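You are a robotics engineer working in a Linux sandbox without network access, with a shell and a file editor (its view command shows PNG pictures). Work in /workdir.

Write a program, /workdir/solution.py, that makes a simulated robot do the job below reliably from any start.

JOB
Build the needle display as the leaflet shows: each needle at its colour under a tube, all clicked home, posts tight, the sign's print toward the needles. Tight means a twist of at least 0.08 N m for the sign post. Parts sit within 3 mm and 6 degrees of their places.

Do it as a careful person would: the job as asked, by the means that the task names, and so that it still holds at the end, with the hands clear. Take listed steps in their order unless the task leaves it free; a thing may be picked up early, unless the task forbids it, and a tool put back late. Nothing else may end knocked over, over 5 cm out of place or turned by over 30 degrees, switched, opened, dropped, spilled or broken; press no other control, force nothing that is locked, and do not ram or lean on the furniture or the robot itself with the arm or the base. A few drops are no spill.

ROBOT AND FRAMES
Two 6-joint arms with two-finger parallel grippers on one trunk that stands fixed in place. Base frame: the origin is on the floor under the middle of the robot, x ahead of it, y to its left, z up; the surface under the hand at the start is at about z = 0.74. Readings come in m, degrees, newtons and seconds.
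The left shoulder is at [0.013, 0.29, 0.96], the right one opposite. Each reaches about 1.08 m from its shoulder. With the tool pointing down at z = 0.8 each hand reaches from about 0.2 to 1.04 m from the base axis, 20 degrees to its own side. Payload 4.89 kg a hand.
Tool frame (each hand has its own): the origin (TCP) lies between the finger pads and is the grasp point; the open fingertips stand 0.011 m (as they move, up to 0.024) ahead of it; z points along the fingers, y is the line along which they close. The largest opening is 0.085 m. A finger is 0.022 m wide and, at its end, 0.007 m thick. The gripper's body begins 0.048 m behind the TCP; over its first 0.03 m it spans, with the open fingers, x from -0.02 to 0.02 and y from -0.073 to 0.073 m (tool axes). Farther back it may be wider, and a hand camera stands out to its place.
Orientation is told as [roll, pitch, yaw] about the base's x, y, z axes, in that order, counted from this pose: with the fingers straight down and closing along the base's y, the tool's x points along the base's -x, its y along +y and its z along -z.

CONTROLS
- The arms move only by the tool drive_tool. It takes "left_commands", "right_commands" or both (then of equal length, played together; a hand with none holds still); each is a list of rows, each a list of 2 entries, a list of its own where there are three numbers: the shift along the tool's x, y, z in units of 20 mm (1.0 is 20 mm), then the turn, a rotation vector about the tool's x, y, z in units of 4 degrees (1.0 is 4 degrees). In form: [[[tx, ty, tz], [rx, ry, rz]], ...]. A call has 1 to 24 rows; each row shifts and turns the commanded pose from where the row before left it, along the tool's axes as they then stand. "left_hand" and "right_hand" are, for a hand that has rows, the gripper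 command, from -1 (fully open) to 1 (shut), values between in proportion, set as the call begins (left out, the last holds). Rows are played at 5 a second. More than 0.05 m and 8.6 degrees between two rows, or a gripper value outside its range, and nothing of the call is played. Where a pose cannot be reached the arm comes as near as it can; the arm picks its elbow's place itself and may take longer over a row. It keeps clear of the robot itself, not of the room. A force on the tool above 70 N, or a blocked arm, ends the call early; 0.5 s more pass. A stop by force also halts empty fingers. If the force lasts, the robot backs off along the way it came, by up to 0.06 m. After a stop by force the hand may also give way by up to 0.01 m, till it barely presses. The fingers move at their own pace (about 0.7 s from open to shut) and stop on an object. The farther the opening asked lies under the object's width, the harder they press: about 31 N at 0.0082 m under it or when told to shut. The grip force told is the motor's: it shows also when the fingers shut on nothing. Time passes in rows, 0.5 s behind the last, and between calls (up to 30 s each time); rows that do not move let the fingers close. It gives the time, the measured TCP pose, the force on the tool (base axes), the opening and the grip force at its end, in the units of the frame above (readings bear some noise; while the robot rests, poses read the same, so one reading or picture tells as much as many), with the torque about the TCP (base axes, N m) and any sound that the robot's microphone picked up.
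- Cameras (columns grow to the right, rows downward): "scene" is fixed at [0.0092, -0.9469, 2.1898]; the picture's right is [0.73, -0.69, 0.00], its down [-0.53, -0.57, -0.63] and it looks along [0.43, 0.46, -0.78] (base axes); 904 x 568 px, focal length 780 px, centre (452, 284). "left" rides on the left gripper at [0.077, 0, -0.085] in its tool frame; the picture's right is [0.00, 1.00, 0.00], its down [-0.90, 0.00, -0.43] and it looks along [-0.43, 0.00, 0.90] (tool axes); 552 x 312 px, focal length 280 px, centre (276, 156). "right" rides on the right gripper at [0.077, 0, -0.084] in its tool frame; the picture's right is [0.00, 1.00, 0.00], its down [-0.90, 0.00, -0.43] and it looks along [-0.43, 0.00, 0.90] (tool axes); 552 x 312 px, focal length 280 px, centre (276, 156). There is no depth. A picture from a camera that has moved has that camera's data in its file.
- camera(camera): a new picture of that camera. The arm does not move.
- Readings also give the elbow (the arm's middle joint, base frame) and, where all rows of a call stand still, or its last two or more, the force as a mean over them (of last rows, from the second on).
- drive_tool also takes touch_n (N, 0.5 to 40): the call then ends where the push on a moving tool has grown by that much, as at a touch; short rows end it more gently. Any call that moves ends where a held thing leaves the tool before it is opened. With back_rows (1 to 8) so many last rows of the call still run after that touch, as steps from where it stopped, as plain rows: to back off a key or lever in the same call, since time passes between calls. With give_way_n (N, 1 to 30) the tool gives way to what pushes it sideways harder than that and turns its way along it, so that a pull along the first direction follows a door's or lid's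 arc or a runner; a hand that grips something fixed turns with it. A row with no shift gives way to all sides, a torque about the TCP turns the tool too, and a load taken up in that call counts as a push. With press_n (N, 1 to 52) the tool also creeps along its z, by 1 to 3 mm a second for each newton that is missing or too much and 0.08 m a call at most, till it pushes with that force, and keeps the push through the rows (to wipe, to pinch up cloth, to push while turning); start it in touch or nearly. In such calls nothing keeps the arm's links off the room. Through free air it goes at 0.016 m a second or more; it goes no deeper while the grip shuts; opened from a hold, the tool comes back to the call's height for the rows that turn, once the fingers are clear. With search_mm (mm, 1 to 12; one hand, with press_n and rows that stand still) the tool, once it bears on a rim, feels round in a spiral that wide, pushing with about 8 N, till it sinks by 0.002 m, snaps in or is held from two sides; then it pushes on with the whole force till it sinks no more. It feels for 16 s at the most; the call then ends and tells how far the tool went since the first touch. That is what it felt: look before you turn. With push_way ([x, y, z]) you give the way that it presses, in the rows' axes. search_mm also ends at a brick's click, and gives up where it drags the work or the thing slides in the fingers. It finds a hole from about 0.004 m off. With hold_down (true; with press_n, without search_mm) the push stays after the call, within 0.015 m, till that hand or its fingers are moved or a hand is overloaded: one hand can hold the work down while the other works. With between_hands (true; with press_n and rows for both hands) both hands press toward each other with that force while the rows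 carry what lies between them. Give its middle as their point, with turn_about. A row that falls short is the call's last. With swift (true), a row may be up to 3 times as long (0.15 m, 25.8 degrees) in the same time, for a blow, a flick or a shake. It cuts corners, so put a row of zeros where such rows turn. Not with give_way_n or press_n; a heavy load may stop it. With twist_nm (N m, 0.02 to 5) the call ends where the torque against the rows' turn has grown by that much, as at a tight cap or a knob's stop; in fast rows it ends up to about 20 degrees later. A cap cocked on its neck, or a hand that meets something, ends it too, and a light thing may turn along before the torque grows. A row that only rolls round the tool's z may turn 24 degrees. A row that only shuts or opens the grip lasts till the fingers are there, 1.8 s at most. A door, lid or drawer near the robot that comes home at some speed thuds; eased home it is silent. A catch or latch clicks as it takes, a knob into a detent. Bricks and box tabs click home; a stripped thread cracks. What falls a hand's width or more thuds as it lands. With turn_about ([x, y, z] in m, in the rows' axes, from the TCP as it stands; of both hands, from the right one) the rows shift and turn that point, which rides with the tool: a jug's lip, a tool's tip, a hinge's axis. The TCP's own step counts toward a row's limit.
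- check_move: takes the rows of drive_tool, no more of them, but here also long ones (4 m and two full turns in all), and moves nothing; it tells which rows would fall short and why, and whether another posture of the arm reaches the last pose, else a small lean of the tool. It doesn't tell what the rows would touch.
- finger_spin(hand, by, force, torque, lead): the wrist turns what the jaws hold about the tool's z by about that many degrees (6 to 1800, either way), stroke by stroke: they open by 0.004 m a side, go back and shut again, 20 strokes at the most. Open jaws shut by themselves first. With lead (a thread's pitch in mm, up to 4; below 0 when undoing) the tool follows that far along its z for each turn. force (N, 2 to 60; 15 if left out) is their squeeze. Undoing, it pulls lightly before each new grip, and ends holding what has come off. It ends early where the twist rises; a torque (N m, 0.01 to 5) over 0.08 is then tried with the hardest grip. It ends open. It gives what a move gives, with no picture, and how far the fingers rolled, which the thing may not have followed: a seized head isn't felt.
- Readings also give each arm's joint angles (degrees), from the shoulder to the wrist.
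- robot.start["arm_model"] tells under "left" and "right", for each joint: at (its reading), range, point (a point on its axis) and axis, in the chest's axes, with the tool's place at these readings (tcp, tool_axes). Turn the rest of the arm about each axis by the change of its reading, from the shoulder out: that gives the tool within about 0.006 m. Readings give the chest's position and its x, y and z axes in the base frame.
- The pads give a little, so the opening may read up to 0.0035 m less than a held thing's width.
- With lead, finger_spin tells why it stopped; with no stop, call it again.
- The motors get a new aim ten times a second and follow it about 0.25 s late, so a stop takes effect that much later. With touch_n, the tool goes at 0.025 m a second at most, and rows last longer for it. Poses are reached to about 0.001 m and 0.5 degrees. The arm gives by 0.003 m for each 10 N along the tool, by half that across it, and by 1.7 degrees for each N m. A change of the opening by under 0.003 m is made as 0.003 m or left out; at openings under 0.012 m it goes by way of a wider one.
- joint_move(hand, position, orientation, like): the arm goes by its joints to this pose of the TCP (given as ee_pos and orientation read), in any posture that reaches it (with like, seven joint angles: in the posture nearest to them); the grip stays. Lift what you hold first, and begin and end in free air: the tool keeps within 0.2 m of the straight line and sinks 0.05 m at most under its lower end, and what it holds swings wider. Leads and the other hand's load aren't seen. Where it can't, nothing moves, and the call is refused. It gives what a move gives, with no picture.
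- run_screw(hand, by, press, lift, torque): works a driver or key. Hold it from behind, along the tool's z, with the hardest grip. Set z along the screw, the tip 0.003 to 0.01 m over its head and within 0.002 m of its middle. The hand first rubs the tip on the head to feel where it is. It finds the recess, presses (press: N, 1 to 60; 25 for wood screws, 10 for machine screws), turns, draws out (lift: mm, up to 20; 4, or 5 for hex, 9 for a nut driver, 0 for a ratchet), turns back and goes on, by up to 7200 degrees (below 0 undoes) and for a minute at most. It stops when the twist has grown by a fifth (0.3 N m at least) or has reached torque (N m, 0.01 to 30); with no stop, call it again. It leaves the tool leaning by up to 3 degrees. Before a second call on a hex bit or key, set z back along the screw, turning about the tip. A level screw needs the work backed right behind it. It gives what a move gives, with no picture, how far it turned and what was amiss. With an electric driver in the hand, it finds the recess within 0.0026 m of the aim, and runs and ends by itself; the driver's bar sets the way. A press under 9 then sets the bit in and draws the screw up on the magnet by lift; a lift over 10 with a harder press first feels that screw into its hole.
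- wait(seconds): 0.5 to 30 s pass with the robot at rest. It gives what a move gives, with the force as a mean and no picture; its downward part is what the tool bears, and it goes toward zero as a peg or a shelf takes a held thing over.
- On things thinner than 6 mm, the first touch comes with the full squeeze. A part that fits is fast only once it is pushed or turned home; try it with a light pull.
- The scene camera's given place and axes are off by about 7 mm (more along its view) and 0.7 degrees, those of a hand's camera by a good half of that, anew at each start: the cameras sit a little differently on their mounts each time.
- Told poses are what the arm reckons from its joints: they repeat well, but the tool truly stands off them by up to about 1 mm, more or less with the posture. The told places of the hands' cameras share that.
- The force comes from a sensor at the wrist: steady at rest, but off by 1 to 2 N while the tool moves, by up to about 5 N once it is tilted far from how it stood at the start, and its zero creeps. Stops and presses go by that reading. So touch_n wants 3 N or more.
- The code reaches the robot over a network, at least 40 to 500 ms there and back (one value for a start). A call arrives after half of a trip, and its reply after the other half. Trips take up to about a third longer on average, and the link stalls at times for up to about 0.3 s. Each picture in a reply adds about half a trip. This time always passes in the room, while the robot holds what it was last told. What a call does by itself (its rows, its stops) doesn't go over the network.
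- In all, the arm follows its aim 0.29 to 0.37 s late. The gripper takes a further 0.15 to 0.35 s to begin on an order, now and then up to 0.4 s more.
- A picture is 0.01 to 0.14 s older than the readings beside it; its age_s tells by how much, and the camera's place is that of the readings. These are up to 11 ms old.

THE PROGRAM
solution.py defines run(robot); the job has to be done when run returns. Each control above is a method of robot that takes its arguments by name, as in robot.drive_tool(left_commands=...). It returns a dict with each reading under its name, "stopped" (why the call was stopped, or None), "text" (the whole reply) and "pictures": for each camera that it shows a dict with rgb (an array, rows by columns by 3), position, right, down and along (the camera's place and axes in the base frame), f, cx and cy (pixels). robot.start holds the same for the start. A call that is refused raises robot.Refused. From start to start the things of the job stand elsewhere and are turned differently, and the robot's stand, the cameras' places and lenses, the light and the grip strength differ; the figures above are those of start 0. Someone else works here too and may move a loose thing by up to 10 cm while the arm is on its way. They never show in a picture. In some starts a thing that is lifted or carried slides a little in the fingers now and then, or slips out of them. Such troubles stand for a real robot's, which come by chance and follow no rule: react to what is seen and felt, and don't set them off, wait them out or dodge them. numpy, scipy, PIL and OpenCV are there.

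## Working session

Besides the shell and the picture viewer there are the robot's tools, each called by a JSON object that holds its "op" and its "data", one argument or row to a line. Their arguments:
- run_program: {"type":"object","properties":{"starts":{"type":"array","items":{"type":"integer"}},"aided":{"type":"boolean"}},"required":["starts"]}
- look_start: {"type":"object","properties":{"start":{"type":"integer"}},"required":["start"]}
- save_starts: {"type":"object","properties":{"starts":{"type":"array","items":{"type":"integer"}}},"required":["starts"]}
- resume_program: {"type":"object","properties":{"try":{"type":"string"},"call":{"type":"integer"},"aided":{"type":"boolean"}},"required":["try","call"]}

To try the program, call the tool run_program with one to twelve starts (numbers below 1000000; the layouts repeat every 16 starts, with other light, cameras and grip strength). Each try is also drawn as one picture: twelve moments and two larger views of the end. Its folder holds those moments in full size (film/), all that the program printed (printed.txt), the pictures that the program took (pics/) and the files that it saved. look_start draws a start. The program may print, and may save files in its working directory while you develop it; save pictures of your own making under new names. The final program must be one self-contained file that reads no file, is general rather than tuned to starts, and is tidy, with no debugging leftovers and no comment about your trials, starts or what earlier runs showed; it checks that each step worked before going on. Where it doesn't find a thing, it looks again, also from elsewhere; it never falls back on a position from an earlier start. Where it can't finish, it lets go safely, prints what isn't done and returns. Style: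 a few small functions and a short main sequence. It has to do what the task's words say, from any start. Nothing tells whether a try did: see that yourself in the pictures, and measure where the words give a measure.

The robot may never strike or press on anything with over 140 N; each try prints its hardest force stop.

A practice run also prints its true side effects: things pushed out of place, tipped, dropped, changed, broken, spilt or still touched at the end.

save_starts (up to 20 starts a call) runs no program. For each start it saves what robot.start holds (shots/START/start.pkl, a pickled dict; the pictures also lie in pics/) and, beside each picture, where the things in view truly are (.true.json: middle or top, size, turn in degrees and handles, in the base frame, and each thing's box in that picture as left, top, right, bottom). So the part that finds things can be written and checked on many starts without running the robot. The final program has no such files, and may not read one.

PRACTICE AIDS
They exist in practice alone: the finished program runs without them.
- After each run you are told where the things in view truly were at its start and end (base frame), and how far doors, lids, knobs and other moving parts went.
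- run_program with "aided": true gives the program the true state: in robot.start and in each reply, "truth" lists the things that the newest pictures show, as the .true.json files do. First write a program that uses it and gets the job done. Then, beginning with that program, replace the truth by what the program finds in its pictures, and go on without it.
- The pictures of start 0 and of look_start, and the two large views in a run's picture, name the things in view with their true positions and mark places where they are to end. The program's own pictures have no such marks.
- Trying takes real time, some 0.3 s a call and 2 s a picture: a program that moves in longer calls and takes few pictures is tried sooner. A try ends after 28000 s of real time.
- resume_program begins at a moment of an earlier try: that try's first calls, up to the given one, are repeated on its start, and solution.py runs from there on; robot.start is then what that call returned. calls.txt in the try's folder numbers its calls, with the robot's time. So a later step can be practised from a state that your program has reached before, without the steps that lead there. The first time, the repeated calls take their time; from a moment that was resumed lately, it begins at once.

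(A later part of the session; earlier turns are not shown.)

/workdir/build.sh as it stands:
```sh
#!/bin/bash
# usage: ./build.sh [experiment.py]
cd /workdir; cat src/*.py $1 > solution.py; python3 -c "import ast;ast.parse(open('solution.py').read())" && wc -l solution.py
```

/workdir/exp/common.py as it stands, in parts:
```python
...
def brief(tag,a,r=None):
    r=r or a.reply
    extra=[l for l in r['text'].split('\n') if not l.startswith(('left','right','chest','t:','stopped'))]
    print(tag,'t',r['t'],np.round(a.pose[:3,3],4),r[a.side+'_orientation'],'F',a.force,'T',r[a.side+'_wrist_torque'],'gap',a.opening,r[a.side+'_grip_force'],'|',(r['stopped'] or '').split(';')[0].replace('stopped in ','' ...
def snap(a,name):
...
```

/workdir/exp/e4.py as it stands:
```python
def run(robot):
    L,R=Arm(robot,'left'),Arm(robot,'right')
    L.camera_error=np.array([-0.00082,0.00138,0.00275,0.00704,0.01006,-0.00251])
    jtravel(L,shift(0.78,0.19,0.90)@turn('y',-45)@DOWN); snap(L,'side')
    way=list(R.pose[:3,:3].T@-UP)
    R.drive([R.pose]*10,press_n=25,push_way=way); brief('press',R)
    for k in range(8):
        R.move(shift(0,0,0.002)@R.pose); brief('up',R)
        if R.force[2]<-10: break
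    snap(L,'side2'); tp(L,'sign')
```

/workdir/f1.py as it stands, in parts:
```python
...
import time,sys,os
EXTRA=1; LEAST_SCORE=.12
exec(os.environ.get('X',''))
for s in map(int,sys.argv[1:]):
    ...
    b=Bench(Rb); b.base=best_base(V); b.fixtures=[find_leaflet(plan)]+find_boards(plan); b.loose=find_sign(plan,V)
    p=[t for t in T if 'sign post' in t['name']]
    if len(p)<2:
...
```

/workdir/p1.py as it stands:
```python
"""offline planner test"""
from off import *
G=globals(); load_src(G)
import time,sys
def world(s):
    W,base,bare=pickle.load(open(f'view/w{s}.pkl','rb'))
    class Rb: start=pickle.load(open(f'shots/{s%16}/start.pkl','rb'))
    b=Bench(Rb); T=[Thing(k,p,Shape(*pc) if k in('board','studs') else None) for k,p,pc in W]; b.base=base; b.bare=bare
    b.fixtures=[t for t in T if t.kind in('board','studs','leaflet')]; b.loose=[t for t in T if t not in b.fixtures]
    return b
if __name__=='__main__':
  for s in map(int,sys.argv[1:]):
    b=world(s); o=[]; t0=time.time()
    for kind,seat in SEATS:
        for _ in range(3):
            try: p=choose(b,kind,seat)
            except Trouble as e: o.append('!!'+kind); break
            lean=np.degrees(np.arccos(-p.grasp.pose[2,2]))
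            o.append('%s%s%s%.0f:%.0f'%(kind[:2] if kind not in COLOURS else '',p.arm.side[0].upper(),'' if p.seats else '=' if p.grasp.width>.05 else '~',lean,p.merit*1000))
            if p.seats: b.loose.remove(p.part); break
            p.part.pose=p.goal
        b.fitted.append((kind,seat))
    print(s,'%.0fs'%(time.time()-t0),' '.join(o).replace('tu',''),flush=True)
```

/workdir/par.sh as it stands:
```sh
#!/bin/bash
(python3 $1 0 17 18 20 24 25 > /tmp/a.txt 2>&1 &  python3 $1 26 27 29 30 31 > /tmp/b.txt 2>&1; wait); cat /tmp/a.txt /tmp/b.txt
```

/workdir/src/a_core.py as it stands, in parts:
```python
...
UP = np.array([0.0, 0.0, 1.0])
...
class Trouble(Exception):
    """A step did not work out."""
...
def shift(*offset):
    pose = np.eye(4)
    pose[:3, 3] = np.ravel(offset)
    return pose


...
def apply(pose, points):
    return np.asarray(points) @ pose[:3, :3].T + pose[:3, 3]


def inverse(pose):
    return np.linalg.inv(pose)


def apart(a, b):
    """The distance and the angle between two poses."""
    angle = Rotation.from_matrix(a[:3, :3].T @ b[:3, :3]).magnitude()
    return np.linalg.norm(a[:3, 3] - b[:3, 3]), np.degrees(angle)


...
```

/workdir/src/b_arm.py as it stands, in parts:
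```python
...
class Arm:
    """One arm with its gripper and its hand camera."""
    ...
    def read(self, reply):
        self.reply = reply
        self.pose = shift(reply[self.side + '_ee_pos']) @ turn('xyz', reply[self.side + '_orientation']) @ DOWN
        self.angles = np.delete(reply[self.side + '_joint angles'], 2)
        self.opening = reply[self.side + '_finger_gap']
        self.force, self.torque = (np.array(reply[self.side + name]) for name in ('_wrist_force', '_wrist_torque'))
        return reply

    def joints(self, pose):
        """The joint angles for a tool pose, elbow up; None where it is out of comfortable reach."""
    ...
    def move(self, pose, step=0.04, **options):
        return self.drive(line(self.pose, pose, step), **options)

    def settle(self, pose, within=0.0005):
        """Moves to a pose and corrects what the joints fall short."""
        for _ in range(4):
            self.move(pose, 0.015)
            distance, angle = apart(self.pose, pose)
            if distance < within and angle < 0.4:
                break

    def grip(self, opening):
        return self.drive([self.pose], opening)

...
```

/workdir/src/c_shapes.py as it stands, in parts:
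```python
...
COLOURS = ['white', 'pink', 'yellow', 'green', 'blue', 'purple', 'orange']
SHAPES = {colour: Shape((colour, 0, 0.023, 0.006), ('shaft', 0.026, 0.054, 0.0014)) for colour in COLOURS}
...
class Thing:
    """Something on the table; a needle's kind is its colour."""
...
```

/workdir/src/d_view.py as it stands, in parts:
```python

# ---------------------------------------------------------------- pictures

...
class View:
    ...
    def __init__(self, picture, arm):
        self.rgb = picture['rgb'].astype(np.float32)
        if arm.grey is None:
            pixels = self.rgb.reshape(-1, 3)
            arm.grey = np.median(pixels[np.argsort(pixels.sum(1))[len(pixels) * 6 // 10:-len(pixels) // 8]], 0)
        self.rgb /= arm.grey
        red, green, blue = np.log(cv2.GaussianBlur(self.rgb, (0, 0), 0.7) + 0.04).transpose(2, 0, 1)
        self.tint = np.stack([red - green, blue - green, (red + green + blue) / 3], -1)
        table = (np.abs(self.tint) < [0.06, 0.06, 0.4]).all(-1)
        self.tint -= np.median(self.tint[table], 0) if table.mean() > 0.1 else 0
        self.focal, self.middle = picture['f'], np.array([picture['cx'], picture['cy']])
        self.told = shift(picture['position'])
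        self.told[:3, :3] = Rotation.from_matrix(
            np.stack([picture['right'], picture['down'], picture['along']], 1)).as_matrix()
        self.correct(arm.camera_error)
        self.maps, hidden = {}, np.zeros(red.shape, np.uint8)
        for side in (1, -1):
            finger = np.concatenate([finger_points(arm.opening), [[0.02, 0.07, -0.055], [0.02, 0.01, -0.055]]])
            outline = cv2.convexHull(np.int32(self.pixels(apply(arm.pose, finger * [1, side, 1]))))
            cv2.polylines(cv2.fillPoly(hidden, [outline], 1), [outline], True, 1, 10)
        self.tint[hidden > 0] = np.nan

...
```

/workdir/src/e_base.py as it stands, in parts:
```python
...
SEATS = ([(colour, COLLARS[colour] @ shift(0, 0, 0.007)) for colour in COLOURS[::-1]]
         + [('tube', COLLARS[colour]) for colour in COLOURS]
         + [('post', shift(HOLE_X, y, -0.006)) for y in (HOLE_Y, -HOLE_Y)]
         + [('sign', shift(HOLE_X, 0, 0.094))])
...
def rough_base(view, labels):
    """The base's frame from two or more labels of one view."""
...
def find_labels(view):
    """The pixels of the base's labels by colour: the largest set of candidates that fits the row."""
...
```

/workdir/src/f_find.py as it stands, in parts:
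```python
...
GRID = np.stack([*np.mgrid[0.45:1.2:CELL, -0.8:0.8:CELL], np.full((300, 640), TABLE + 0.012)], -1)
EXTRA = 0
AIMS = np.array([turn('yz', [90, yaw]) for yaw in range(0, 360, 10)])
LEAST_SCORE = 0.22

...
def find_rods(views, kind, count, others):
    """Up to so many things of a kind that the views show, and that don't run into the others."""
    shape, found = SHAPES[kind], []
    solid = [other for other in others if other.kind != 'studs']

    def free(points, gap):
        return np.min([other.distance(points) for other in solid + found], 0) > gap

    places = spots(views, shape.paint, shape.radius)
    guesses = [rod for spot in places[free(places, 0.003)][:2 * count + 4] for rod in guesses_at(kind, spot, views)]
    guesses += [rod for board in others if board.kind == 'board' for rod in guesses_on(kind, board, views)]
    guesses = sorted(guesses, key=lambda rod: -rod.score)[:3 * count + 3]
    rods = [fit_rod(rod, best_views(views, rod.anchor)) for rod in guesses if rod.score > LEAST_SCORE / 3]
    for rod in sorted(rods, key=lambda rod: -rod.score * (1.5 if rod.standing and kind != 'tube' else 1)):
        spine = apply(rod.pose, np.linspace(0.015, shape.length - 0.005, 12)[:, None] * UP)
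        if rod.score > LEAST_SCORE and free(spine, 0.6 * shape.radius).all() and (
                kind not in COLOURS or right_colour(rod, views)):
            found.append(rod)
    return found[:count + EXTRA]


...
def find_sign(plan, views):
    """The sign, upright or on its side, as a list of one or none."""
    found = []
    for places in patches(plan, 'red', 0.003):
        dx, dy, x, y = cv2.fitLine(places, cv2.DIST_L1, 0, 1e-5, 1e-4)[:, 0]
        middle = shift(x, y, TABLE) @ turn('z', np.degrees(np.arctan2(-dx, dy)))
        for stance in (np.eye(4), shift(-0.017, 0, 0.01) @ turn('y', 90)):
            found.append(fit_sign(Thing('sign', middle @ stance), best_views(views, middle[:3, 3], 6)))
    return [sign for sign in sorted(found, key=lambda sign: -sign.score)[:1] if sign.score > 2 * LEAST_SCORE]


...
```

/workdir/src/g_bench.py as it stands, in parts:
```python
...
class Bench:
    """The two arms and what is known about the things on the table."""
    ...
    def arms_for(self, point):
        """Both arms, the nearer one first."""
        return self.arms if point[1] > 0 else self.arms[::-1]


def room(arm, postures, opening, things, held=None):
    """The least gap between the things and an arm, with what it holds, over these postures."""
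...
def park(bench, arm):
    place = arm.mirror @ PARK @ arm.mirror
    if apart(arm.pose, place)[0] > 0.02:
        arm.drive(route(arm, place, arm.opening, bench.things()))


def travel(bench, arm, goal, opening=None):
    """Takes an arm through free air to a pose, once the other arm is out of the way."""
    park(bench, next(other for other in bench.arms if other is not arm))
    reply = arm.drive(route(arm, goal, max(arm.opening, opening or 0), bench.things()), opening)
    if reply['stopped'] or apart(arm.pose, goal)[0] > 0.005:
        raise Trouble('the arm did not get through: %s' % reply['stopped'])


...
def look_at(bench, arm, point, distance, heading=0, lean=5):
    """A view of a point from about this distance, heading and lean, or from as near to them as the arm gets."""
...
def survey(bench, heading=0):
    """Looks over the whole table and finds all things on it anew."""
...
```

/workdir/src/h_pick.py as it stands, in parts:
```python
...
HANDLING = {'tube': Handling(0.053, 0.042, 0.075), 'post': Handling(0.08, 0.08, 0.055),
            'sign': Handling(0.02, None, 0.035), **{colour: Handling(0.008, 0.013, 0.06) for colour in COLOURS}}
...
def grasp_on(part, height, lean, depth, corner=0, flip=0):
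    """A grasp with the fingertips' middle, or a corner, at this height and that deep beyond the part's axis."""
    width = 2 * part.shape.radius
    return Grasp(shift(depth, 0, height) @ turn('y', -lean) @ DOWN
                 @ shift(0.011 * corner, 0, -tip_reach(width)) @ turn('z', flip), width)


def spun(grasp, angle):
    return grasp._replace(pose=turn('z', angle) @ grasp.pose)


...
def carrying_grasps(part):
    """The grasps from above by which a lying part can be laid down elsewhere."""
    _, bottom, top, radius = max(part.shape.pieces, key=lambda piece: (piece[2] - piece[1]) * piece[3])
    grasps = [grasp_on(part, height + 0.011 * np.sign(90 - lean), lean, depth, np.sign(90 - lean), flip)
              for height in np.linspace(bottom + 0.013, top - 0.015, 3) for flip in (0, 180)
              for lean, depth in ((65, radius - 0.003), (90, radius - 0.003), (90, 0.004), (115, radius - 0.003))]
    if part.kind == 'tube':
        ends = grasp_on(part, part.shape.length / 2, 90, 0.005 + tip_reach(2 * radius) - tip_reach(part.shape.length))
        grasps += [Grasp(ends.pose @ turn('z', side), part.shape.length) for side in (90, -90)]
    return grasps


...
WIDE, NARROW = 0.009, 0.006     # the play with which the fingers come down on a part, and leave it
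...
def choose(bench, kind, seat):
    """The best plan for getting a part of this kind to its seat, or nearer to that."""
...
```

```bash
cd /workdir; python3 - <<'E'
p='src/f_find.py'; s=open(p).read()
s=s.replace("LEAST_SCORE = 0.22","LEAST_SCORE = {'tube': 0.36, 'post': 0.24, 'sign': 0.42, **dict.fromkeys(COLOURS, 0.2)}")
s=s.replace("LEAST_SCORE / 3","LEAST_SCORE[kind] / 3").replace("rod.score > LEAST_SCORE and free(spine, 0.6 * shape.radius)","rod.score > LEAST_SCORE[kind] and free(spine, 0.25 * shape.radius)").replace("2 * LEAST_SCORE","LEAST_SCORE['sign']")
s=s.replace("EXTRA = 0\n","").replace("found[:count + EXTRA]","found[:count]")
open(p,'w').write(s)
p='src/h_pick.py'; s=open(p).read()
s=s.replace('''    grasps = [grasp_on(part, height + 0.011 * np.sign(90 - lean), lean, depth, np.sign(90 - lean), flip)
              for height in np.linspace(bottom + 0.013, top - 0.015, 3) for flip in (0, 180)
              for lean, depth in ((65, radius - 0.003), (90, radius - 0.003), (90, 0.004), (115, radius - 0.003))]
''','''    deep = radius - 0.003
    styles = [(65, deep, 0), (90, deep, 0), (115, deep, 0), (90, 0.004, 0), (90, 0.0035, 20), (90, 0.0035, -20)]
    grasps = [spun(grasp_on(part, height + 0.011 * np.sign(90 - lean), lean, depth, np.sign(90 - lean), flip), roll)
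              for height in np.linspace(bottom + 0.013, top - 0.015, 3)
              for lean, depth, roll in styles for flip in (0, 180)]
''')
open(p,'w').write(s)
s=open('f1.py').read().replace("EXTRA=1; LEAST_SCORE=.12\n",""); open('f1.py','w').write(s)
E
export OMP_NUM_THREADS=1 OPENBLAS_NUM_THREADS=1; (python3 f1.py 17; python3 p1.py 17) & python3 p1.py 30 18; wait
```

```text
17 21s tu:73 70 70 67(3) 64 62 52s po:55 51 or:60 pu:36 bl:30 gr:46 ye:54 pi:43 wh:41
30 40s L15:7 L15:7 L15:7 L15:7 L15:7 L15:7 L15:7 R15:7 R~90:5 R45:7 R=90:5 R52:7 R~90:5 R45:7 R=90:4 R45:7 R~90:3 R45:7 R=90:1 R45:7 poR25:7 poR25:7 siL25:7
17 43s L15:7 L15:7 L15:7 L15:8 L15:8 L15:8 L15:8 R25:7 R45:7 R52:6 R~90:4 R38:7 R=90:4 R38:7 R=90:5 R45:7 R~90:4 R38:7 poR35:7 poR15:8 siR25:7
18 30s L15:7 L15:7 L15:7 L15:7 L15:7 L15:8 L15:8 R35:7 R38:7 R52:5 R=90:4 R38:7 R52:6 R~90:1 R52:6 R~65:-4 R38:7 poR45:7 poR15:7 siL35:7
```

```bash
cd /workdir
cat > src/i_job.py <<'E'


# ---------------------------------------------------------------- picking up and putting down

def raised(pose, height):
    return shift(0, 0, height) @ pose


def feel_to(arm, pose, force=4):
    """Moves slowly until something is touched; gives the distance that was left."""
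    for _ in range(2):
        if not arm.move(pose, 0.005, touch_n=force)['stopped'] or apart(arm.pose, pose)[0] < 0.012:
            break
    return apart(arm.pose, pose)[0]


def find_base(bench, arm, seat):
    """Measures the base's place anew from the labels by a seat; gives the view."""
    for distance, heading in ((0.2, 0), (0.3, 30), (0.36, -30)):
        point = apply(bench.base, [0.01, np.clip(seat[1, 3], -0.09, 0.09), 0])
        view = look_at(bench, arm, point, distance, heading, 10)
        labels = find_labels(view)
        if len(labels) > 3:
            bench.base = rough_base(view, labels)
            return view
    raise Trouble('the base is not where it was')


def look_closely(bench, plan):
    """Fits the part's pose to a view from the side and to one from over the grasp."""
    arm, part, tool = plan.arm, plan.part, plan.part.pose @ plan.grasp.pose
    across = (tool if plan.grasp.width < 0.05 else part.pose)[:3, 1]
    heading = (np.degrees(np.arctan2(across[1], across[0])) + 90) % 180 - 90
    middle = apply(part.pose, part.shape.length / 2 * UP)
    views = [look_at(bench, arm, middle, 0.28 if part.kind == 'sign' else 0.2, heading, 20)]
    travel(bench, arm, raised(tool, HANDLING[part.kind].rise), plan.grasp.width + WIDE)
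    views.append(arm.look())
    (fit_sign if part.kind == 'sign' else fit_rod)(part, views)
    if part.score < 0.9 * LEAST_SCORE[part.kind]:
        raise Trouble('it is not where it was')


def pick_up(bench, plan):
    arm, part = plan.arm, plan.part
    tool, rise = part.pose @ plan.grasp.pose, HANDLING[part.kind].rise
    arm.settle(raised(tool, rise))
    if feel_to(arm, tool) > 0.003:
        raise Trouble('the fingers met something on their way down')
    held = Thing(part.kind, inverse(arm.pose) @ part.pose)
    arm.grip(0)
    if abs(arm.opening - plan.grasp.width) > 0.004:
        raise Trouble('the fingers did not get hold of it')
    held.pose[1, 3] = inverse(plan.grasp.pose)[1, 3]
    arm.held = held
    bench.loose.remove(part)
    arm.drive([raised(tool, z) for z in (0.003, 0.008, 0.016, 0.03, rise)])


def let_go(bench, arm):
    """Opens the fingers a little and leaves upwards."""
    rise = HANDLING[arm.held.kind].rise
    arm.held = None
    arm.grip(arm.opening + NARROW)
    arm.move(raised(arm.pose, rise), 0.015)


def lay_down(bench, arm, goal):
    tool, kind = goal @ inverse(arm.held.pose), arm.held.kind
    travel(bench, arm, raised(tool, HANDLING[kind].rise))
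    feel_to(arm, raised(tool, -0.004), 3)
    bench.loose.append(Thing(kind, goal))
    let_go(bench, arm)


# ---------------------------------------------------------------- seating

def search(arm, force, width):
    """Presses the held part down, feeling round for the way in; tells if it clicked."""
    way = list(arm.pose[:3, :3].T @ -UP)
    return 'snap' in arm.drive([arm.pose] * 3, press_n=force, search_mm=width, push_way=way)['text']


def holds_fast(arm):
    start = arm.pose
    return bool(arm.move(raised(start, 0.005), 0.001, touch_n=4)['stopped'])


def push_home(arm, tool):
    """Lowers the held part into its seat, where the tool has this pose."""
    kind = arm.held.kind
    arm.settle(raised(tool, HANDLING[kind].rise))
    feel_to(arm, raised(tool, -0.004))
    for force, width in ((20, 3), (28, 5)):
        height = arm.pose[2, 3] - tool[2, 3]
        if height > 0.02:
            break
        if kind in ('post', 'sign'):
            if height > 0.002:
                search(arm, 10, width)
            if arm.pose[2, 3] - tool[2, 3] < 0.002:
                return
        elif search(arm, force, width) or holds_fast(arm):
            return
    raise Trouble('it did not go into its seat')


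def bring(bench, kind, seat):
    """Takes a part of this kind to its seat."""
    for _ in range(8):
        plan = choose(bench, kind, seat)
        before = plan.part.pose
        look_closely(bench, plan)
        if apart(before, plan.part.pose)[0] > 0.008 or apart(before, plan.part.pose)[1] > 10:
            continue
        pick_up(bench, plan)
        if not plan.seats:
            lay_down(bench, plan.arm, plan.goal)
            continue
        arm, goal = plan.arm, inverse(bench.base) @ plan.goal
        find_base(bench, arm, seat)
        tool = bench.base @ goal @ inverse(arm.held.pose)
        travel(bench, arm, raised(tool, HANDLING[kind].rise))
        push_home(arm, tool)
        bench.fitted.append((kind, seat))
        return let_go(bench, arm)
    raise Trouble('it keeps moving')


# ---------------------------------------------------------------- tightening

PITCH, STROKE, TWIST = 0.001, 120, 0.15


def stroke(post, lean, start):
    """The tool poses of one clockwise stroke on a post."""
    grasp = grasp_on(post, 0.08, lean, 0.01 * np.sin(np.radians(lean)))
    return [post.pose @ shift(0, 0, -PITCH * angle / 360) @ spun(grasp, start - angle).pose
            for angle in range(0, STROKE + 1, 8)]


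def best_stroke(bench, arm, post):
    things = [thing for thing in bench.things() if apart(thing.pose, post.pose)[0] > 0.01]
    for lean in (0, 10, 20, 30):
        ways = [stroke(post, lean, start) for start in range(-180, 180, 15)]
        for way in sorted(ways, key=lambda way: -way[len(way) // 2][0, 0] * -1):
            postures = [arm.joints(pose) for pose in way + [raised(way[0], HANDLING['post'].rise)]]
            if room(arm, postures, 0.016 + WIDE, things) > 0.004 and np.abs(np.diff(postures[:-1], axis=0)).max() < 20:
                return way
    raise Trouble('there is no room to turn it')


def tighten(bench, seat):
    """Screws a post in, stroke by stroke, until it twice resists with the full twist."""
    arm = bench.arms_for(apply(bench.base, seat[:3, 3]))[0]
    find_base(bench, arm, seat)
    way = best_stroke(bench, arm, Thing('post', bench.base @ seat))
    travel(bench, arm, raised(way[0], HANDLING['post'].rise), 0.016 + WIDE)
    if feel_to(arm, way[0]) > 0.003:
        raise Trouble('the fingers met something on their way down')
    stops = 0
    for _ in range(30):
        arm.settle(way[0])
        arm.grip(0)
        if abs(arm.opening - 0.016) > 0.003:
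            raise Trouble('it is not in its hole')
        stops = stops + 1 if arm.drive(way[1:], twist_nm=TWIST)['stopped'] else 0
        arm.grip(0.016 + NARROW)
        reached = np.argmin([apart(arm.pose, pose)[1] for pose in way])
        arm.drive(way[reached::-1])
        if stops == 2:
            arm.move(raised(arm.pose, HANDLING['post'].rise), 0.015)
            return
    raise Trouble('it does not get tight')


def run(robot):
    bench = Bench(robot)
    survey(bench)
    for kind, seat in SEATS:
        bring(bench, kind, seat)
        if kind == 'post':
            tighten(bench, seat)
    for arm in bench.arms:
        park(bench, arm)
E
cat > exp/debug.py <<'E'


# ======== DEBUG (not in the final file)
import pickle, time, re
LOG=open('log.txt','w'); SHOTS=[]; STATE={'n':0}
def say(*a): print(*a,file=LOG,flush=True)
def r_(v,k=1000,d=1): return str(np.round(np.asarray(v,float)*k,d).tolist()).replace(' ','')
_drive=Arm.drive
def drive(self,poses,opening=None,**o):
    STATE['n']+=(len(poses)+23)//24
    try: return _drive(self,poses,opening,**o)
    finally:
        r=self.reply; extra=[l for l in r['text'].split('\n') if not l.startswith(('left','right','chest','t:','stopped'))]
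        st=(r['stopped'] or '').split(';')[0].replace('stopped in ','').replace('the force on the tool changed by as much as was asked','TOUCH').replace('it sank and bears again, or is held from two sides','SANK')
        if o or st or extra or opening is not None and len(poses)==1:
            say('   #%d'%STATE['n'],self.side[0],'t%.0f'%r['t'],{k:v for k,v in o.items() if k!='push_way'} or ('grip',opening),'off',r_(self.pose[:3,3]-poses[-1][:3,3]),'%.1fdeg'%apart(self.pose,poses[-1])[1],'F',r_(self.force,1),'T',r_(self.torque,1,2),'gap %.1f'%(self.opening*1000),re.sub(r' \(\w+ hand\)','',st),*[e.replace('tool went since the first touch','went') for e in extra])
Arm.drive=drive
_look=Arm.look
def look(self):
    STATE['n']+=1; v=_look(self); p=self.shot['pictures'][self.side]; STATE['truth']=self.shot.get('truth') or []
    SHOTS.append(dict(n=STATE['n'],side=self.side,picture={k:p[k] for k in ('rgb','position','right','down','along','f','cx','cy')},pose=self.pose,opening=self.opening,truth=STATE['truth'],err=self.camera_error,grey=self.grey,held=self.held and (self.held.kind,self.held.pose),things=[(t.kind,t.pose,t.shape.pieces) for t in STATE['bench'].things()]))
    return v
Arm.look=look
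def vs_truth(kind,pose):
    c=apply(pose,SHAPES[kind].length/2*UP); T=[t for t in STATE.get('truth',[]) if {'post':'sign post','sign':'header'}.get(kind,kind) in t['name']]
    if not T: return ''
    t=min(T,key=lambda t:np.linalg.norm(c-t['centre']))
    return 'err %s tilt %.0f/%s'%(r_(c-t['centre']),np.degrees(np.arccos(np.clip(pose[2,2],-1,1))),t['tilt']) if np.linalg.norm(c-t['centre'])<.03 else '(no truth)'
def wrap(name,before=None,after=None):
    f=globals()[name]
    def g(*a,**k):
        m=before and before(*a,**k)
        try: r=f(*a,**k)
        except Trouble as e: say('  !! #%d'%STATE['n'],name,e); raise
        if after: after(r,m,*a,**k)
        return r
    globals()[name]=g
_init=Bench.__init__
def init(self,robot): _init(self,robot); STATE['bench']=self
Bench.__init__=init
wrap('survey',after=lambda r,m,b,*a:say('#%d survey'%STATE['n'],' '.join('%s%.0f'%(t.kind[:2],100*t.score) for t in b.loose),r_(b.base[:2,3])))
wrap('choose',after=lambda p,m,b,kind,seat:say('#%d'%STATE['n'],kind,'y=%.0f'%(1000*seat[1,3]),p.arm.side,'seat' if p.seats else 'DETOUR','from',r_(p.part.anchor,d=0),'stand' if p.part.standing else 'lie','lean %.0f w %.0f merit %.1f'%(np.degrees(np.arccos(-p.grasp.pose[2,2])),1000*p.grasp.width,1000*p.merit)))
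wrap('look_closely',lambda b,p:p.part.pose,lambda r,m,b,p:say('  close %.2f'%p.part.score,'moved',r_(p.part.pose[:3,3]-m[:3,3]),'%.1fdeg'%apart(m,p.part.pose)[1],vs_truth(p.part.kind,p.part.pose)))
wrap('find_base',lambda b,a,s:b.base,lambda r,m,b,a,s:say('  base moved',r_((inverse(m)@b.base)[:2,3]),'yaw %.2f'%np.degrees(np.arctan2(b.base[1,0],b.base[0,0])),a.held and 'held '+vs_truth(a.held.kind,a.pose@a.held.pose)))
wrap('push_home',after=lambda r,m,a,tool:say('  home',r_(a.pose[:3,3]-tool[:3,3])))
wrap('best_stroke',after=lambda w,m,*a:say('  stroke lean %.0f'%np.degrees(np.arccos(-w[0][2,2]))))
for _n in ('pick_up','lay_down','travel','tighten','look_at'): wrap(_n)
_run=run
def run(robot):
    t0=time.time()
    try: _run(robot)
    except Trouble as e: print('TROUBLE',e)
    finally:
        pickle.dump(SHOTS,open('shots.pkl','wb')); print('cpu %.0f'%time.process_time())
E
./build.sh exp/debug.py
```

```text
1177 solution.py
```

{"op": "run_program", "data": {
  "starts": [31],
  "aided": true
}}

```text
start 31: the program ran to its end; ended at 1411 s after 636 calls; force stops 0; side effects: none; picture: runs/014_start31/film.png
truly, at the start (base frame, m): header sign middle [0.673, -0.02, 0.757], turned 104.0 degrees; white sample needle middle [0.815, 0.282, 0.779], turned -91.0 degrees; pink sample needle middle [0.759, 0.261, 0.779], turned -91.0 degrees; yellow sample needle middle [0.814, 0.237, 0.779], turned -91.0 degrees; green sample needle middle [0.76, 0.351, 0.779], turned -91.0 degrees; blue sample needle middle [0.758, 0.216, 0.779], turned -91.0 degrees; purple sample needle middle [0.759, 0.306, 0.779], turned -91.0 degrees; orange sample needle middle [0.816, 0.327, 0.779], turned -91.0 degrees; cover tube middle [0.765, -0.196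, 0.752], turned 55.0 degrees; cover tube middle [0.621, -0.366, 0.752], turned -115.0 degrees; cover tube middle [0.652, -0.422, 0.752], turned -87.0 degrees; cover tube middle [0.704, -0.487, 0.752], turned 15.0 degrees; cover tube middle [0.788, -0.32, 0.789], turned -90.0 degrees; cover tube middle [0.788, -0.365, 0.789], turned -90.0 degrees; cover tube middle [0.79, -0.439, 0.764], turned 54.0 degrees; sign post middle [0.992, -0.254, 0.805], turned -104.0 degrees
truly, at the end (base frame, m): header sign middle [0.878, -0.049, 0.876], turned -89.0 degrees; white sample needle middle [0.834, 0.077, 0.799], turned -94.0 degrees; pink sample needle middle [0.835, 0.035, 0.799], turned -107.0 degrees; yellow sample needle middle [0.835, -0.007, 0.799], turned -107.0 degrees; green sample needle middle [0.836, -0.049, 0.799], turned -121.0 degrees; blue sample needle middle [0.837, -0.091, 0.799], turned -125.0 degrees; purple sample needle middle [0.838, -0.133, 0.799], turned 174.0 degrees; orange sample needle middle [0.838, -0.175, 0.799], turned -123.0 degrees; cover tube middle [0.838, -0.133, 0.802], turned -73.0 degrees; cover tube middle [0.837, -0.091, 0.802], turned -119.0 degrees; cover tube middle [0.836, -0.049, 0.803], turned -110.0 degrees; cover tube middle [0.838, -0.175, 0.802], turned -135.0 degrees; cover tube middle [0.834, 0.077, 0.802], turned -14.0 degrees; cover tube middle [0.835, 0.035, 0.802], turned -16.0 degrees; cover tube middle [0.835, -0.007, 0.802], turned -118.0 degrees; sign post middle [0.881, -0.206, 0.815], turned -103.0 degrees
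cpu 72
```

```bash
cd /workdir
cp -r src src_ok014; wc runs/014_start31/log.txt; grep -v "('grip'" runs/014_start31/log.txt | cut -c1-215 | sed -n '1,20p;52,62p;68,112p'
```

```text
  267  3642 26246 runs/014_start31/log.txt
#53 survey si73 tu63 tu61 tu61 tu59 tu59 tu57 tu53 po47 po44 or50 pu35 bl26 gr40 ye46 pi41 wh37 [812.6,-49.7]
#53 orange y=-126 left seat from [817.0,328.0,764.0] stand lean 25 w 12 merit 7.0
  close 0.50 moved [-1.3,-0.2,0.0] 0.0deg err [-0.8,0.6,0.0] tilt 0/0
   #61 l t140 {'touch_n': 4} off [0.2,0.4,-0.2] 0.3deg F [0.0,-0.8,0.3] T [0.06,0.04,0.04] gap 20.8 
  base moved [0.5,-0.5] yaw 0.08 held err [-0.2,-0.2,-0.7] tilt 5/5
   #70 l t155 {'touch_n': 4} off [-0.2,0.3,9.5] 0.4deg F [0.5,-0.3,-0.3] T [0.01,0.09,-0.01] gap 12.8 row 13: TOUCH
   #71 l t162 {'press_n': 20, 'search_mm': 3} off [-1.0,1.1,-6.6] 1.8deg F [1.8,-0.2,-0.2] T [-0.02,0.08,0.01] gap 12.8 row 3: SANK the left went: [-0.001, 0.0009, -0.0018] heard: snap
  home [-1.2,1.4,-1.1]
#73 purple y=-84 left seat from [760.0,307.0,764.0] stand lean 15 w 12 merit 7.2
  close 0.30 moved [-0.0,-1.1,0.0] 0.0deg err [0.9,-0.4,0.0] tilt 0/0
   #79 l t180 {'touch_n': 4} off [0.1,-0.2,0.3] 0.2deg F [-0.1,-1.1,0.3] T [0.15,-0.02,0.04] gap 21.6 
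  base moved [-0.4,0.1] yaw 0.04 held err [0.5,0.7,-0.5] tilt 5/6
   #89 l t196 {'touch_n': 4} off [0.3,0.3,5.1] 0.4deg F [0.5,0.4,1.7] T [0.04,0.09,0.01] gap 12.4 row 13: TOUCH
   #90 l t203 {'press_n': 20, 'search_mm': 3} off [-0.3,0.7,-2.3] 1.7deg F [1.4,-1.0,0.6] T [0.05,0.05,-0.04] gap 12.4 row 3: SANK the left went: [-0.0004, 0.0008, -0.0018] heard: snap
  home [-0.0,1.0,-1.2]
#92 blue y=-42 left seat from [757.0,217.0,764.0] stand lean 15 w 12 merit 7.3
  close 0.31 moved [0.6,-0.1,0.0] 0.0deg err [0.1,0.4,0.0] tilt 0/0
   #100 l t222 {'touch_n': 4} off [-0.1,-0.2,-0.4] 0.3deg F [0.1,-0.7,0.3] T [0.09,0.06,0.03] gap 21.2 
  base moved [0.3,0.3] yaw -0.02 held err [0.3,0.5,-0.7] tilt 5/5
   #107 l t236 {'touch_n': 4} off [0.1,-0.0,5.0] 0.2deg F [0.9,-0.7,0.8] T [0.09,0.04,0.02] gap 12.8 row 13: TOUCH
  close 0.44 moved [0.2,-0.1,0.0] 0.0deg err [-0.3,1.2,0.5] tilt 0/0
   #193 r t432 {'touch_n': 4} off [-0.6,-0.9,-0.2] 0.2deg F [0.3,-0.3,0.2] T [0.03,0.02,0.01] gap 33.2 
  base moved [-0.9,0.1] yaw 0.21 held err [-1.5,0.2,-0.2] tilt 5/5
   #203 r t449 {'touch_n': 4} off [-0.5,0.7,10.0] 0.4deg F [-0.9,-0.2,-0.6] T [0.06,-0.16,0.03] gap 24.0 row 16: TOUCH
   #204 r t452 {'press_n': 20, 'search_mm': 3} off [-0.3,-1.8,-6.9] 0.6deg F [-1.8,-2.6,2.2] T [0.05,-0.08,-0.01] gap 24.0 row 3: SANK the right went: [-0.0004, -0.0016, -0.0064] heard: snap
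  home [-0.8,-1.1,-0.9]
#206 tube y=84 right seat from [788.0,-364.0,822.0] stand lean 15 w 24 merit 7.2
  close 0.39 moved [-0.0,-0.1,0.0] 0.0deg err [-0.3,0.9,0.5] tilt 0/0
   #215 r t477 {'touch_n': 4} off [0.1,-0.1,0.6] 0.2deg F [-0.4,-0.3,0.6] T [0.06,-0.06,0.06] gap 33.2 
  base moved [-0.2,-0.0] yaw 0.22 held err [-0.0,0.0,-0.3] tilt 5/5
   #222 r t492 {'touch_n': 4} off [-0.1,0.3,4.6] 0.4deg F [-0.9,0.2,1.7] T [-0.01,-0.13,-0.01] gap 24.8 row 16: TOUCH
  close 0.63 moved [0.2,0.1,0.0] 0.0deg err [-0.0,1.8,0.2] tilt 90/90
   #236 r t550 {'touch_n': 4} off [0.3,-0.6,0.6] 0.5deg F [-1.0,-0.1,0.1] T [-0.08,-0.13,-0.05] gap 33.2 
  base moved [-0.2,-0.1] yaw 0.27 held err [-0.9,-0.5,-0.2] tilt 42/42
   #246 r t570 {'touch_n': 4} off [-0.5,-0.0,4.6] 0.6deg F [-1.7,0.2,1.3] T [-0.11,-0.16,-0.21] gap 24.0 row 16: TOUCH
   #247 r t577 {'press_n': 20, 'search_mm': 3} off [0.2,-0.8,-3.0] 2.5deg F [-1.8,-0.4,2.3] T [0.1,0.16,-0.25] gap 24.4 row 3: SANK the right went: [0.0004, -0.0005, -0.0026] heard: snap
  home [-0.3,-0.8,-2.4]
#249 tube y=0 right seat from [651.0,-389.0,752.0] lie lean 52 w 24 merit 6.7
  close 0.59 moved [-0.4,0.3,0.0] 0.2deg err [-0.4,0.8,0.2] tilt 90/90
   #255 r t595 {'touch_n': 4} off [-0.3,0.6,0.8] 0.2deg F [1.4,-1.6,-0.4] T [0.1,0.16,-0.16] gap 33.6 
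  base moved [-0.2,0.2] yaw 0.35 held err [0.4,0.0,1.2] tilt 42/42
   #265 r t616 {'touch_n': 4} off [0.3,-0.4,6.2] 0.2deg F [-2.7,0.2,1.7] T [-0.1,-0.16,-0.23] gap 24.8 row 16: TOUCH
   #266 r t633 {'press_n': 20, 'search_mm': 3} off [1.7,1.0,-1.4] 2.9deg F [-13.0,6.4,9.7] T [0.4,0.29,-0.07] gap 24.4  the right went: [0.0015, 0.0013, -0.0013]
   #267 r t634 {'touch_n': 4} off [-0.2,0.2,-4.5] 0.4deg F [-3.3,-0.3,2.2] T [-0.01,-0.14,-0.22] gap 24.4 row 3: TOUCH
  home [1.8,0.8,1.3]
#269 tube y=-42 right seat from [635.0,-336.0,752.0] lie lean 38 w 24 merit 7.0
  close 0.60 moved [-0.2,-0.3,0.0] 0.7deg err [-0.9,0.7,0.2] tilt 90/90
   #275 r t653 {'touch_n': 4} off [0.0,0.4,-0.6] 0.1deg F [1.5,-2.1,-0.8] T [0.01,0.15,-0.33] gap 33.6 
  base moved [-0.0,0.1] yaw 0.32 held err [0.2,-0.2,1.0] tilt 28/28
   #285 r t672 {'touch_n': 4} off [0.4,-0.9,5.6] 0.4deg F [-1.1,-0.2,2.6] T [-0.01,-0.05,-0.02] gap 24.8 row 16: TOUCH
   #286 r t682 {'press_n': 20, 'search_mm': 3} off [-1.6,0.2,-2.6] 2.6deg F [-1.6,0.1,2.5] T [-0.01,0.01,-0.16] gap 25.2 row 3: SANK the right went: [-0.0015, 0.0003, -0.0021] heard: snap
  home [-1.2,-0.7,-1.0]
#288 tube y=-84 right seat from [738.0,-177.0,752.0] lie lean 52 w 24 merit 6.3
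  close 0.56 moved [-0.6,0.9,0.0] 1.0deg err [0.0,0.6,0.2] tilt 90/90
   #294 r t697 {'touch_n': 4} off [-0.6,0.8,-0.2] 0.4deg F [0.7,-2.0,0.8] T [0.28,0.14,0.1] gap 34.0 
  base moved [0.9,-0.3] yaw 0.60 held err [-0.7,-0.3,-0.2] tilt 41/41
   #305 r t721 {'touch_n': 4} off [0.4,-0.6,5.3] 0.3deg F [-3.0,0.1,2.3] T [-0.1,-0.26,-0.3] gap 24.0 row 16: TOUCH
   #306 r t728 {'press_n': 20, 'search_mm': 3} off [-0.4,-1.1,-2.1] 3.3deg F [-0.6,0.8,0.3] T [-0.21,-0.04,-0.32] gap 24.0 row 3: SANK the right went: [-0.0003, -0.0011, -0.0022] heard: snap
  home [-0.0,-1.7,-0.8]
#308 tube y=-126 right seat from [673.0,-494.0,752.0] lie lean 52 w 24 merit 6.0
  close 0.61 moved [-1.2,-0.5,0.0] 0.3deg err [-0.4,0.8,0.2] tilt 90/90
   #318 r t754 {'touch_n': 4} off [0.3,-0.9,-0.2] 0.3deg F [-0.9,-0.6,0.9] T [0.08,0.0,0.08] gap 33.2 
  base moved [-0.5,-0.1] yaw 0.61 held err [-0.5,-0.8,-0.6] tilt 42/42
   #326 r t774 {'touch_n': 4} off [-0.4,-0.2,4.8] 0.4deg F [-0.4,0.2,2.3] T [0.02,-0.09,-0.07] gap 24.8 row 16: TOUCH
   #327 r t783 {'press_n': 20, 'search_mm': 3} off [2.9,0.3,-1.7] 1.0deg F [-2.4,-0.1,2.1] T [-0.03,-0.09,-0.15] gap 24.8 row 3: SANK the right went: [0.0026, 0.0002, -0.0014] heard: snap
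  home [2.5,0.1,-0.9]
#329 post y=158 right seat from [976.0,-311.0,802.0] stand lean 25 w 16 merit 7.3
  close 0.50 moved [1.1,-0.5,0.0] 0.0deg (no truth)
   #337 r t802 {'touch_n': 4} off [0.4,0.3,0.1] 0.1deg F [0.1,-0.5,0.7] T [0.12,0.07,0.06] gap 24.8 
  base moved [1.5,-0.3] yaw 0.89 held (no truth)
   #347 r t819 {'touch_n': 4} off [0.7,-0.8,4.0] 0.2deg F [-3.1,-2.8,2.1] T [-0.04,-0.06,-0.02] gap 15.6 row 12: TOUCH
  home [0.7,-0.8,-0.0]
  base moved [0.4,-0.1] yaw 0.94 None
  stroke lean 0
   #356 l t846 {'touch_n': 4} off [0.0,-0.2,-0.1] 0.2deg F [-0.1,-0.8,0.2] T [0.12,-0.01,0.0] gap 24.4 
   #359 l t852 {'twist_nm': 0.15} off [0.3,0.7,-0.1] 0.2deg F [1.1,1.6,0.1] T [0.13,-0.03,0.02] gap 15.6 
```

View /workdir/runs/014_start31/film.png

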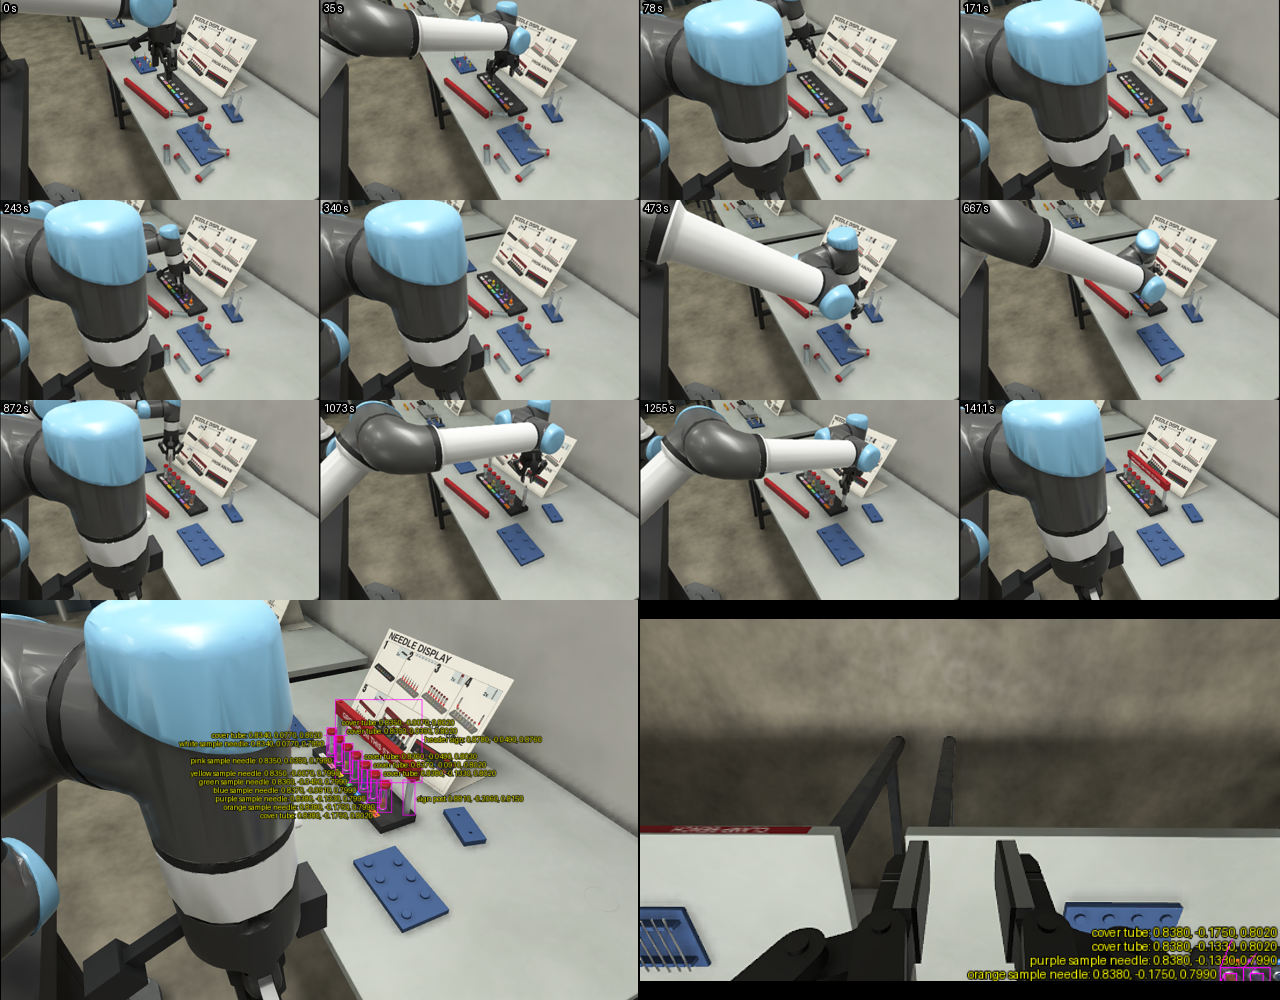

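```bash
cd /workdir; grep -v "('grip'" runs/014_start31/log.txt | cut -c1-200 | sed -n '122,135p;148,175p' | sed 's/{.twist_nm.: 0.15}//'; ls -l --time-style=full-iso runs/013_*/film.png runs/013_*/solution.py runs/014_*/film.png runs/014*/solution.py | awk '{print $7,$9}' | cut -c1-8,19-; cat runs/014_start31/printed.txt
```

```text
   #426 l t986  off [0.0,0.6,-0.4] 0.3deg F [0.0,-0.5,0.2] T [0.11,-0.03,0.02] gap 15.6 
   #431 l t998  off [0.1,0.3,0.4] 0.2deg F [0.3,-0.1,-0.1] T [0.14,-0.01,0.02] gap 15.6 row 15: the torque grew by the amount asked
   #438 l t1008  off [0.0,-0.1,0.4] 117.9deg F [0.0,-0.3,-0.6] T [0.07,-0.01,-0.09] gap 15.6 row 2: the torque grew by the amount asked
#441 post y=-158 right seat from [990.0,-253.0,802.0] stand lean 15 w 16 merit 7.5
  close 0.47 moved [1.7,-0.3,0.0] 0.0deg err [-0.2,0.5,-0.0] tilt 0/0
   #453 r t1040 {'touch_n': 4} off [-0.8,0.3,0.4] 0.2deg F [0.1,0.1,0.2] T [0.01,0.03,0.03] gap 24.4 
  base moved [-1.3,0.1] yaw 1.02 held err [0.5,-0.3,-0.0] tilt 5/5
   #464 r t1060 {'touch_n': 4} off [-0.2,-0.2,8.8] 0.4deg F [0.6,0.1,0.4] T [0.02,0.01,0.0] gap 15.6 row 12: TOUCH
   #465 r t1065 {'press_n': 10, 'search_mm': 3} off [2.2,0.3,-5.3] 0.2deg F [0.2,-1.2,1.6] T [0.07,0.01,0.07] gap 15.6 row 3: SANK the right went: [0.0023, 0.0002, -0.0051]
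  home [2.0,0.1,-0.5]
  base moved [0.9,1.7] yaw 1.25 None
  stroke lean 0
   #471 r t1076 {'touch_n': 4} off [-0.0,0.3,-0.1] 0.3deg F [0.2,-0.3,0.0] T [0.04,0.01,0.01] gap 24.4 
   #475 r t1083  off [0.6,-2.6,0.2] 0.0deg F [1.6,-5.6,-0.3] T [-0.36,-0.15,0.02] gap 15.6 
   #561 r t1255  off [0.1,-3.0,0.1] 0.1deg F [-2.4,-6.9,-0.3] T [-0.31,0.05,0.04] gap 15.6 
   #566 r t1267  off [0.3,-3.3,-0.1] 0.5deg F [-0.3,-6.3,0.4] T [-0.26,-0.01,0.04] gap 16.0 
   #572 r t1279  off [0.1,-3.3,-0.1] 0.5deg F [0.5,-8.1,-0.2] T [-0.25,-0.01,0.03] gap 15.6 
   #579 r t1292  off [-0.2,-2.7,-0.3] 0.4deg F [-0.5,-5.3,0.0] T [-0.09,0.05,0.04] gap 16.0 
   #587 r t1307  off [0.2,-3.2,0.4] 0.3deg F [1.3,-7.3,0.5] T [-0.27,0.12,0.04] gap 15.6 
   #592 r t1319  off [0.2,-2.8,0.4] 0.4deg F [-3.4,-7.9,0.9] T [-0.06,-0.04,0.03] gap 15.6 
   #600 r t1334  off [0.8,-2.7,0.1] 23.6deg F [-0.3,0.0,-0.4] T [0.04,0.11,-0.1] gap 16.0 row 13: the torque grew by the amount asked
   #608 r t1344  off [-0.0,-0.0,0.1] 117.9deg F [0.1,0.2,-0.9] T [-0.05,-0.02,-0.11] gap 15.6 row 2: the torque grew by the amount asked
#611 sign y=0 right seat from [673.0,-18.0,757.0] stand lean 10 w 20 merit 6.9
  close 0.81 moved [-0.4,-1.0,0.0] 0.2deg err [-0.4,0.7,0.0] tilt 0/0
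   #620 r t1363 {'touch_n': 4} off [0.1,0.0,0.6] 0.4deg F [0.8,-0.5,-0.1] T [0.07,0.08,-0.02] gap 28.4 
  base moved [-0.4,-0.6] yaw 0.99 held err [-1.3,-0.0,-0.6] tilt 10/10
   #630 r t1380 {'touch_n': 4} off [0.5,-0.6,19.1] 0.2deg F [-0.4,0.3,-1.2] T [-0.04,-0.06,0.0] gap 20.0 row 6: TOUCH
   #631 r t1381 {'touch_n': 4} off [1.0,-0.8,18.6] 0.3deg F [-0.9,-1.5,-2.0] T [-0.16,-0.12,0.02] gap 20.0 row 3: TOUCH
   #632 r t1400 {'press_n': 10, 'search_mm': 3} off [-1.4,-1.9,-15.2] 1.4deg F [-1.5,9.7,5.3] T [0.07,0.06,-0.51] gap 20.0  the right went: [-0.0008, -0.0019, -0.0004]
  home [-0.4,-2.7,-0.6]
00:00:00 runs/013_start17/film.png
21:22:06 runs/013_start17/solution.py
00:00:00 runs/013_start18/film.png
21:22:41 runs/013_start18/solution.py
00:00:00 runs/013_start20/film.png
21:21:07 runs/013_start20/solution.py
00:00:00 runs/013_start24/film.png
21:21:56 runs/013_start24/solution.py
00:00:00 runs/013_start25/film.png
21:21:16 runs/013_start25/solution.py
00:00:00 runs/013_start26/film.png
21:22:09 runs/013_start26/solution.py
00:00:00 runs/013_start27/film.png
21:21:59 runs/013_start27/solution.py
00:00:00 runs/013_start29/film.png
21:21:20 runs/013_start29/solution.py
00:00:00 runs/013_start30/film.png
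21:21:16 runs/013_start30/solution.py
00:00:00 runs/013_start31/film.png
21:22:42 runs/013_start31/solution.py
00:00:00 runs/014_start31/film.png
21:50:05 runs/014_start31/solution.py
cpu 72
```

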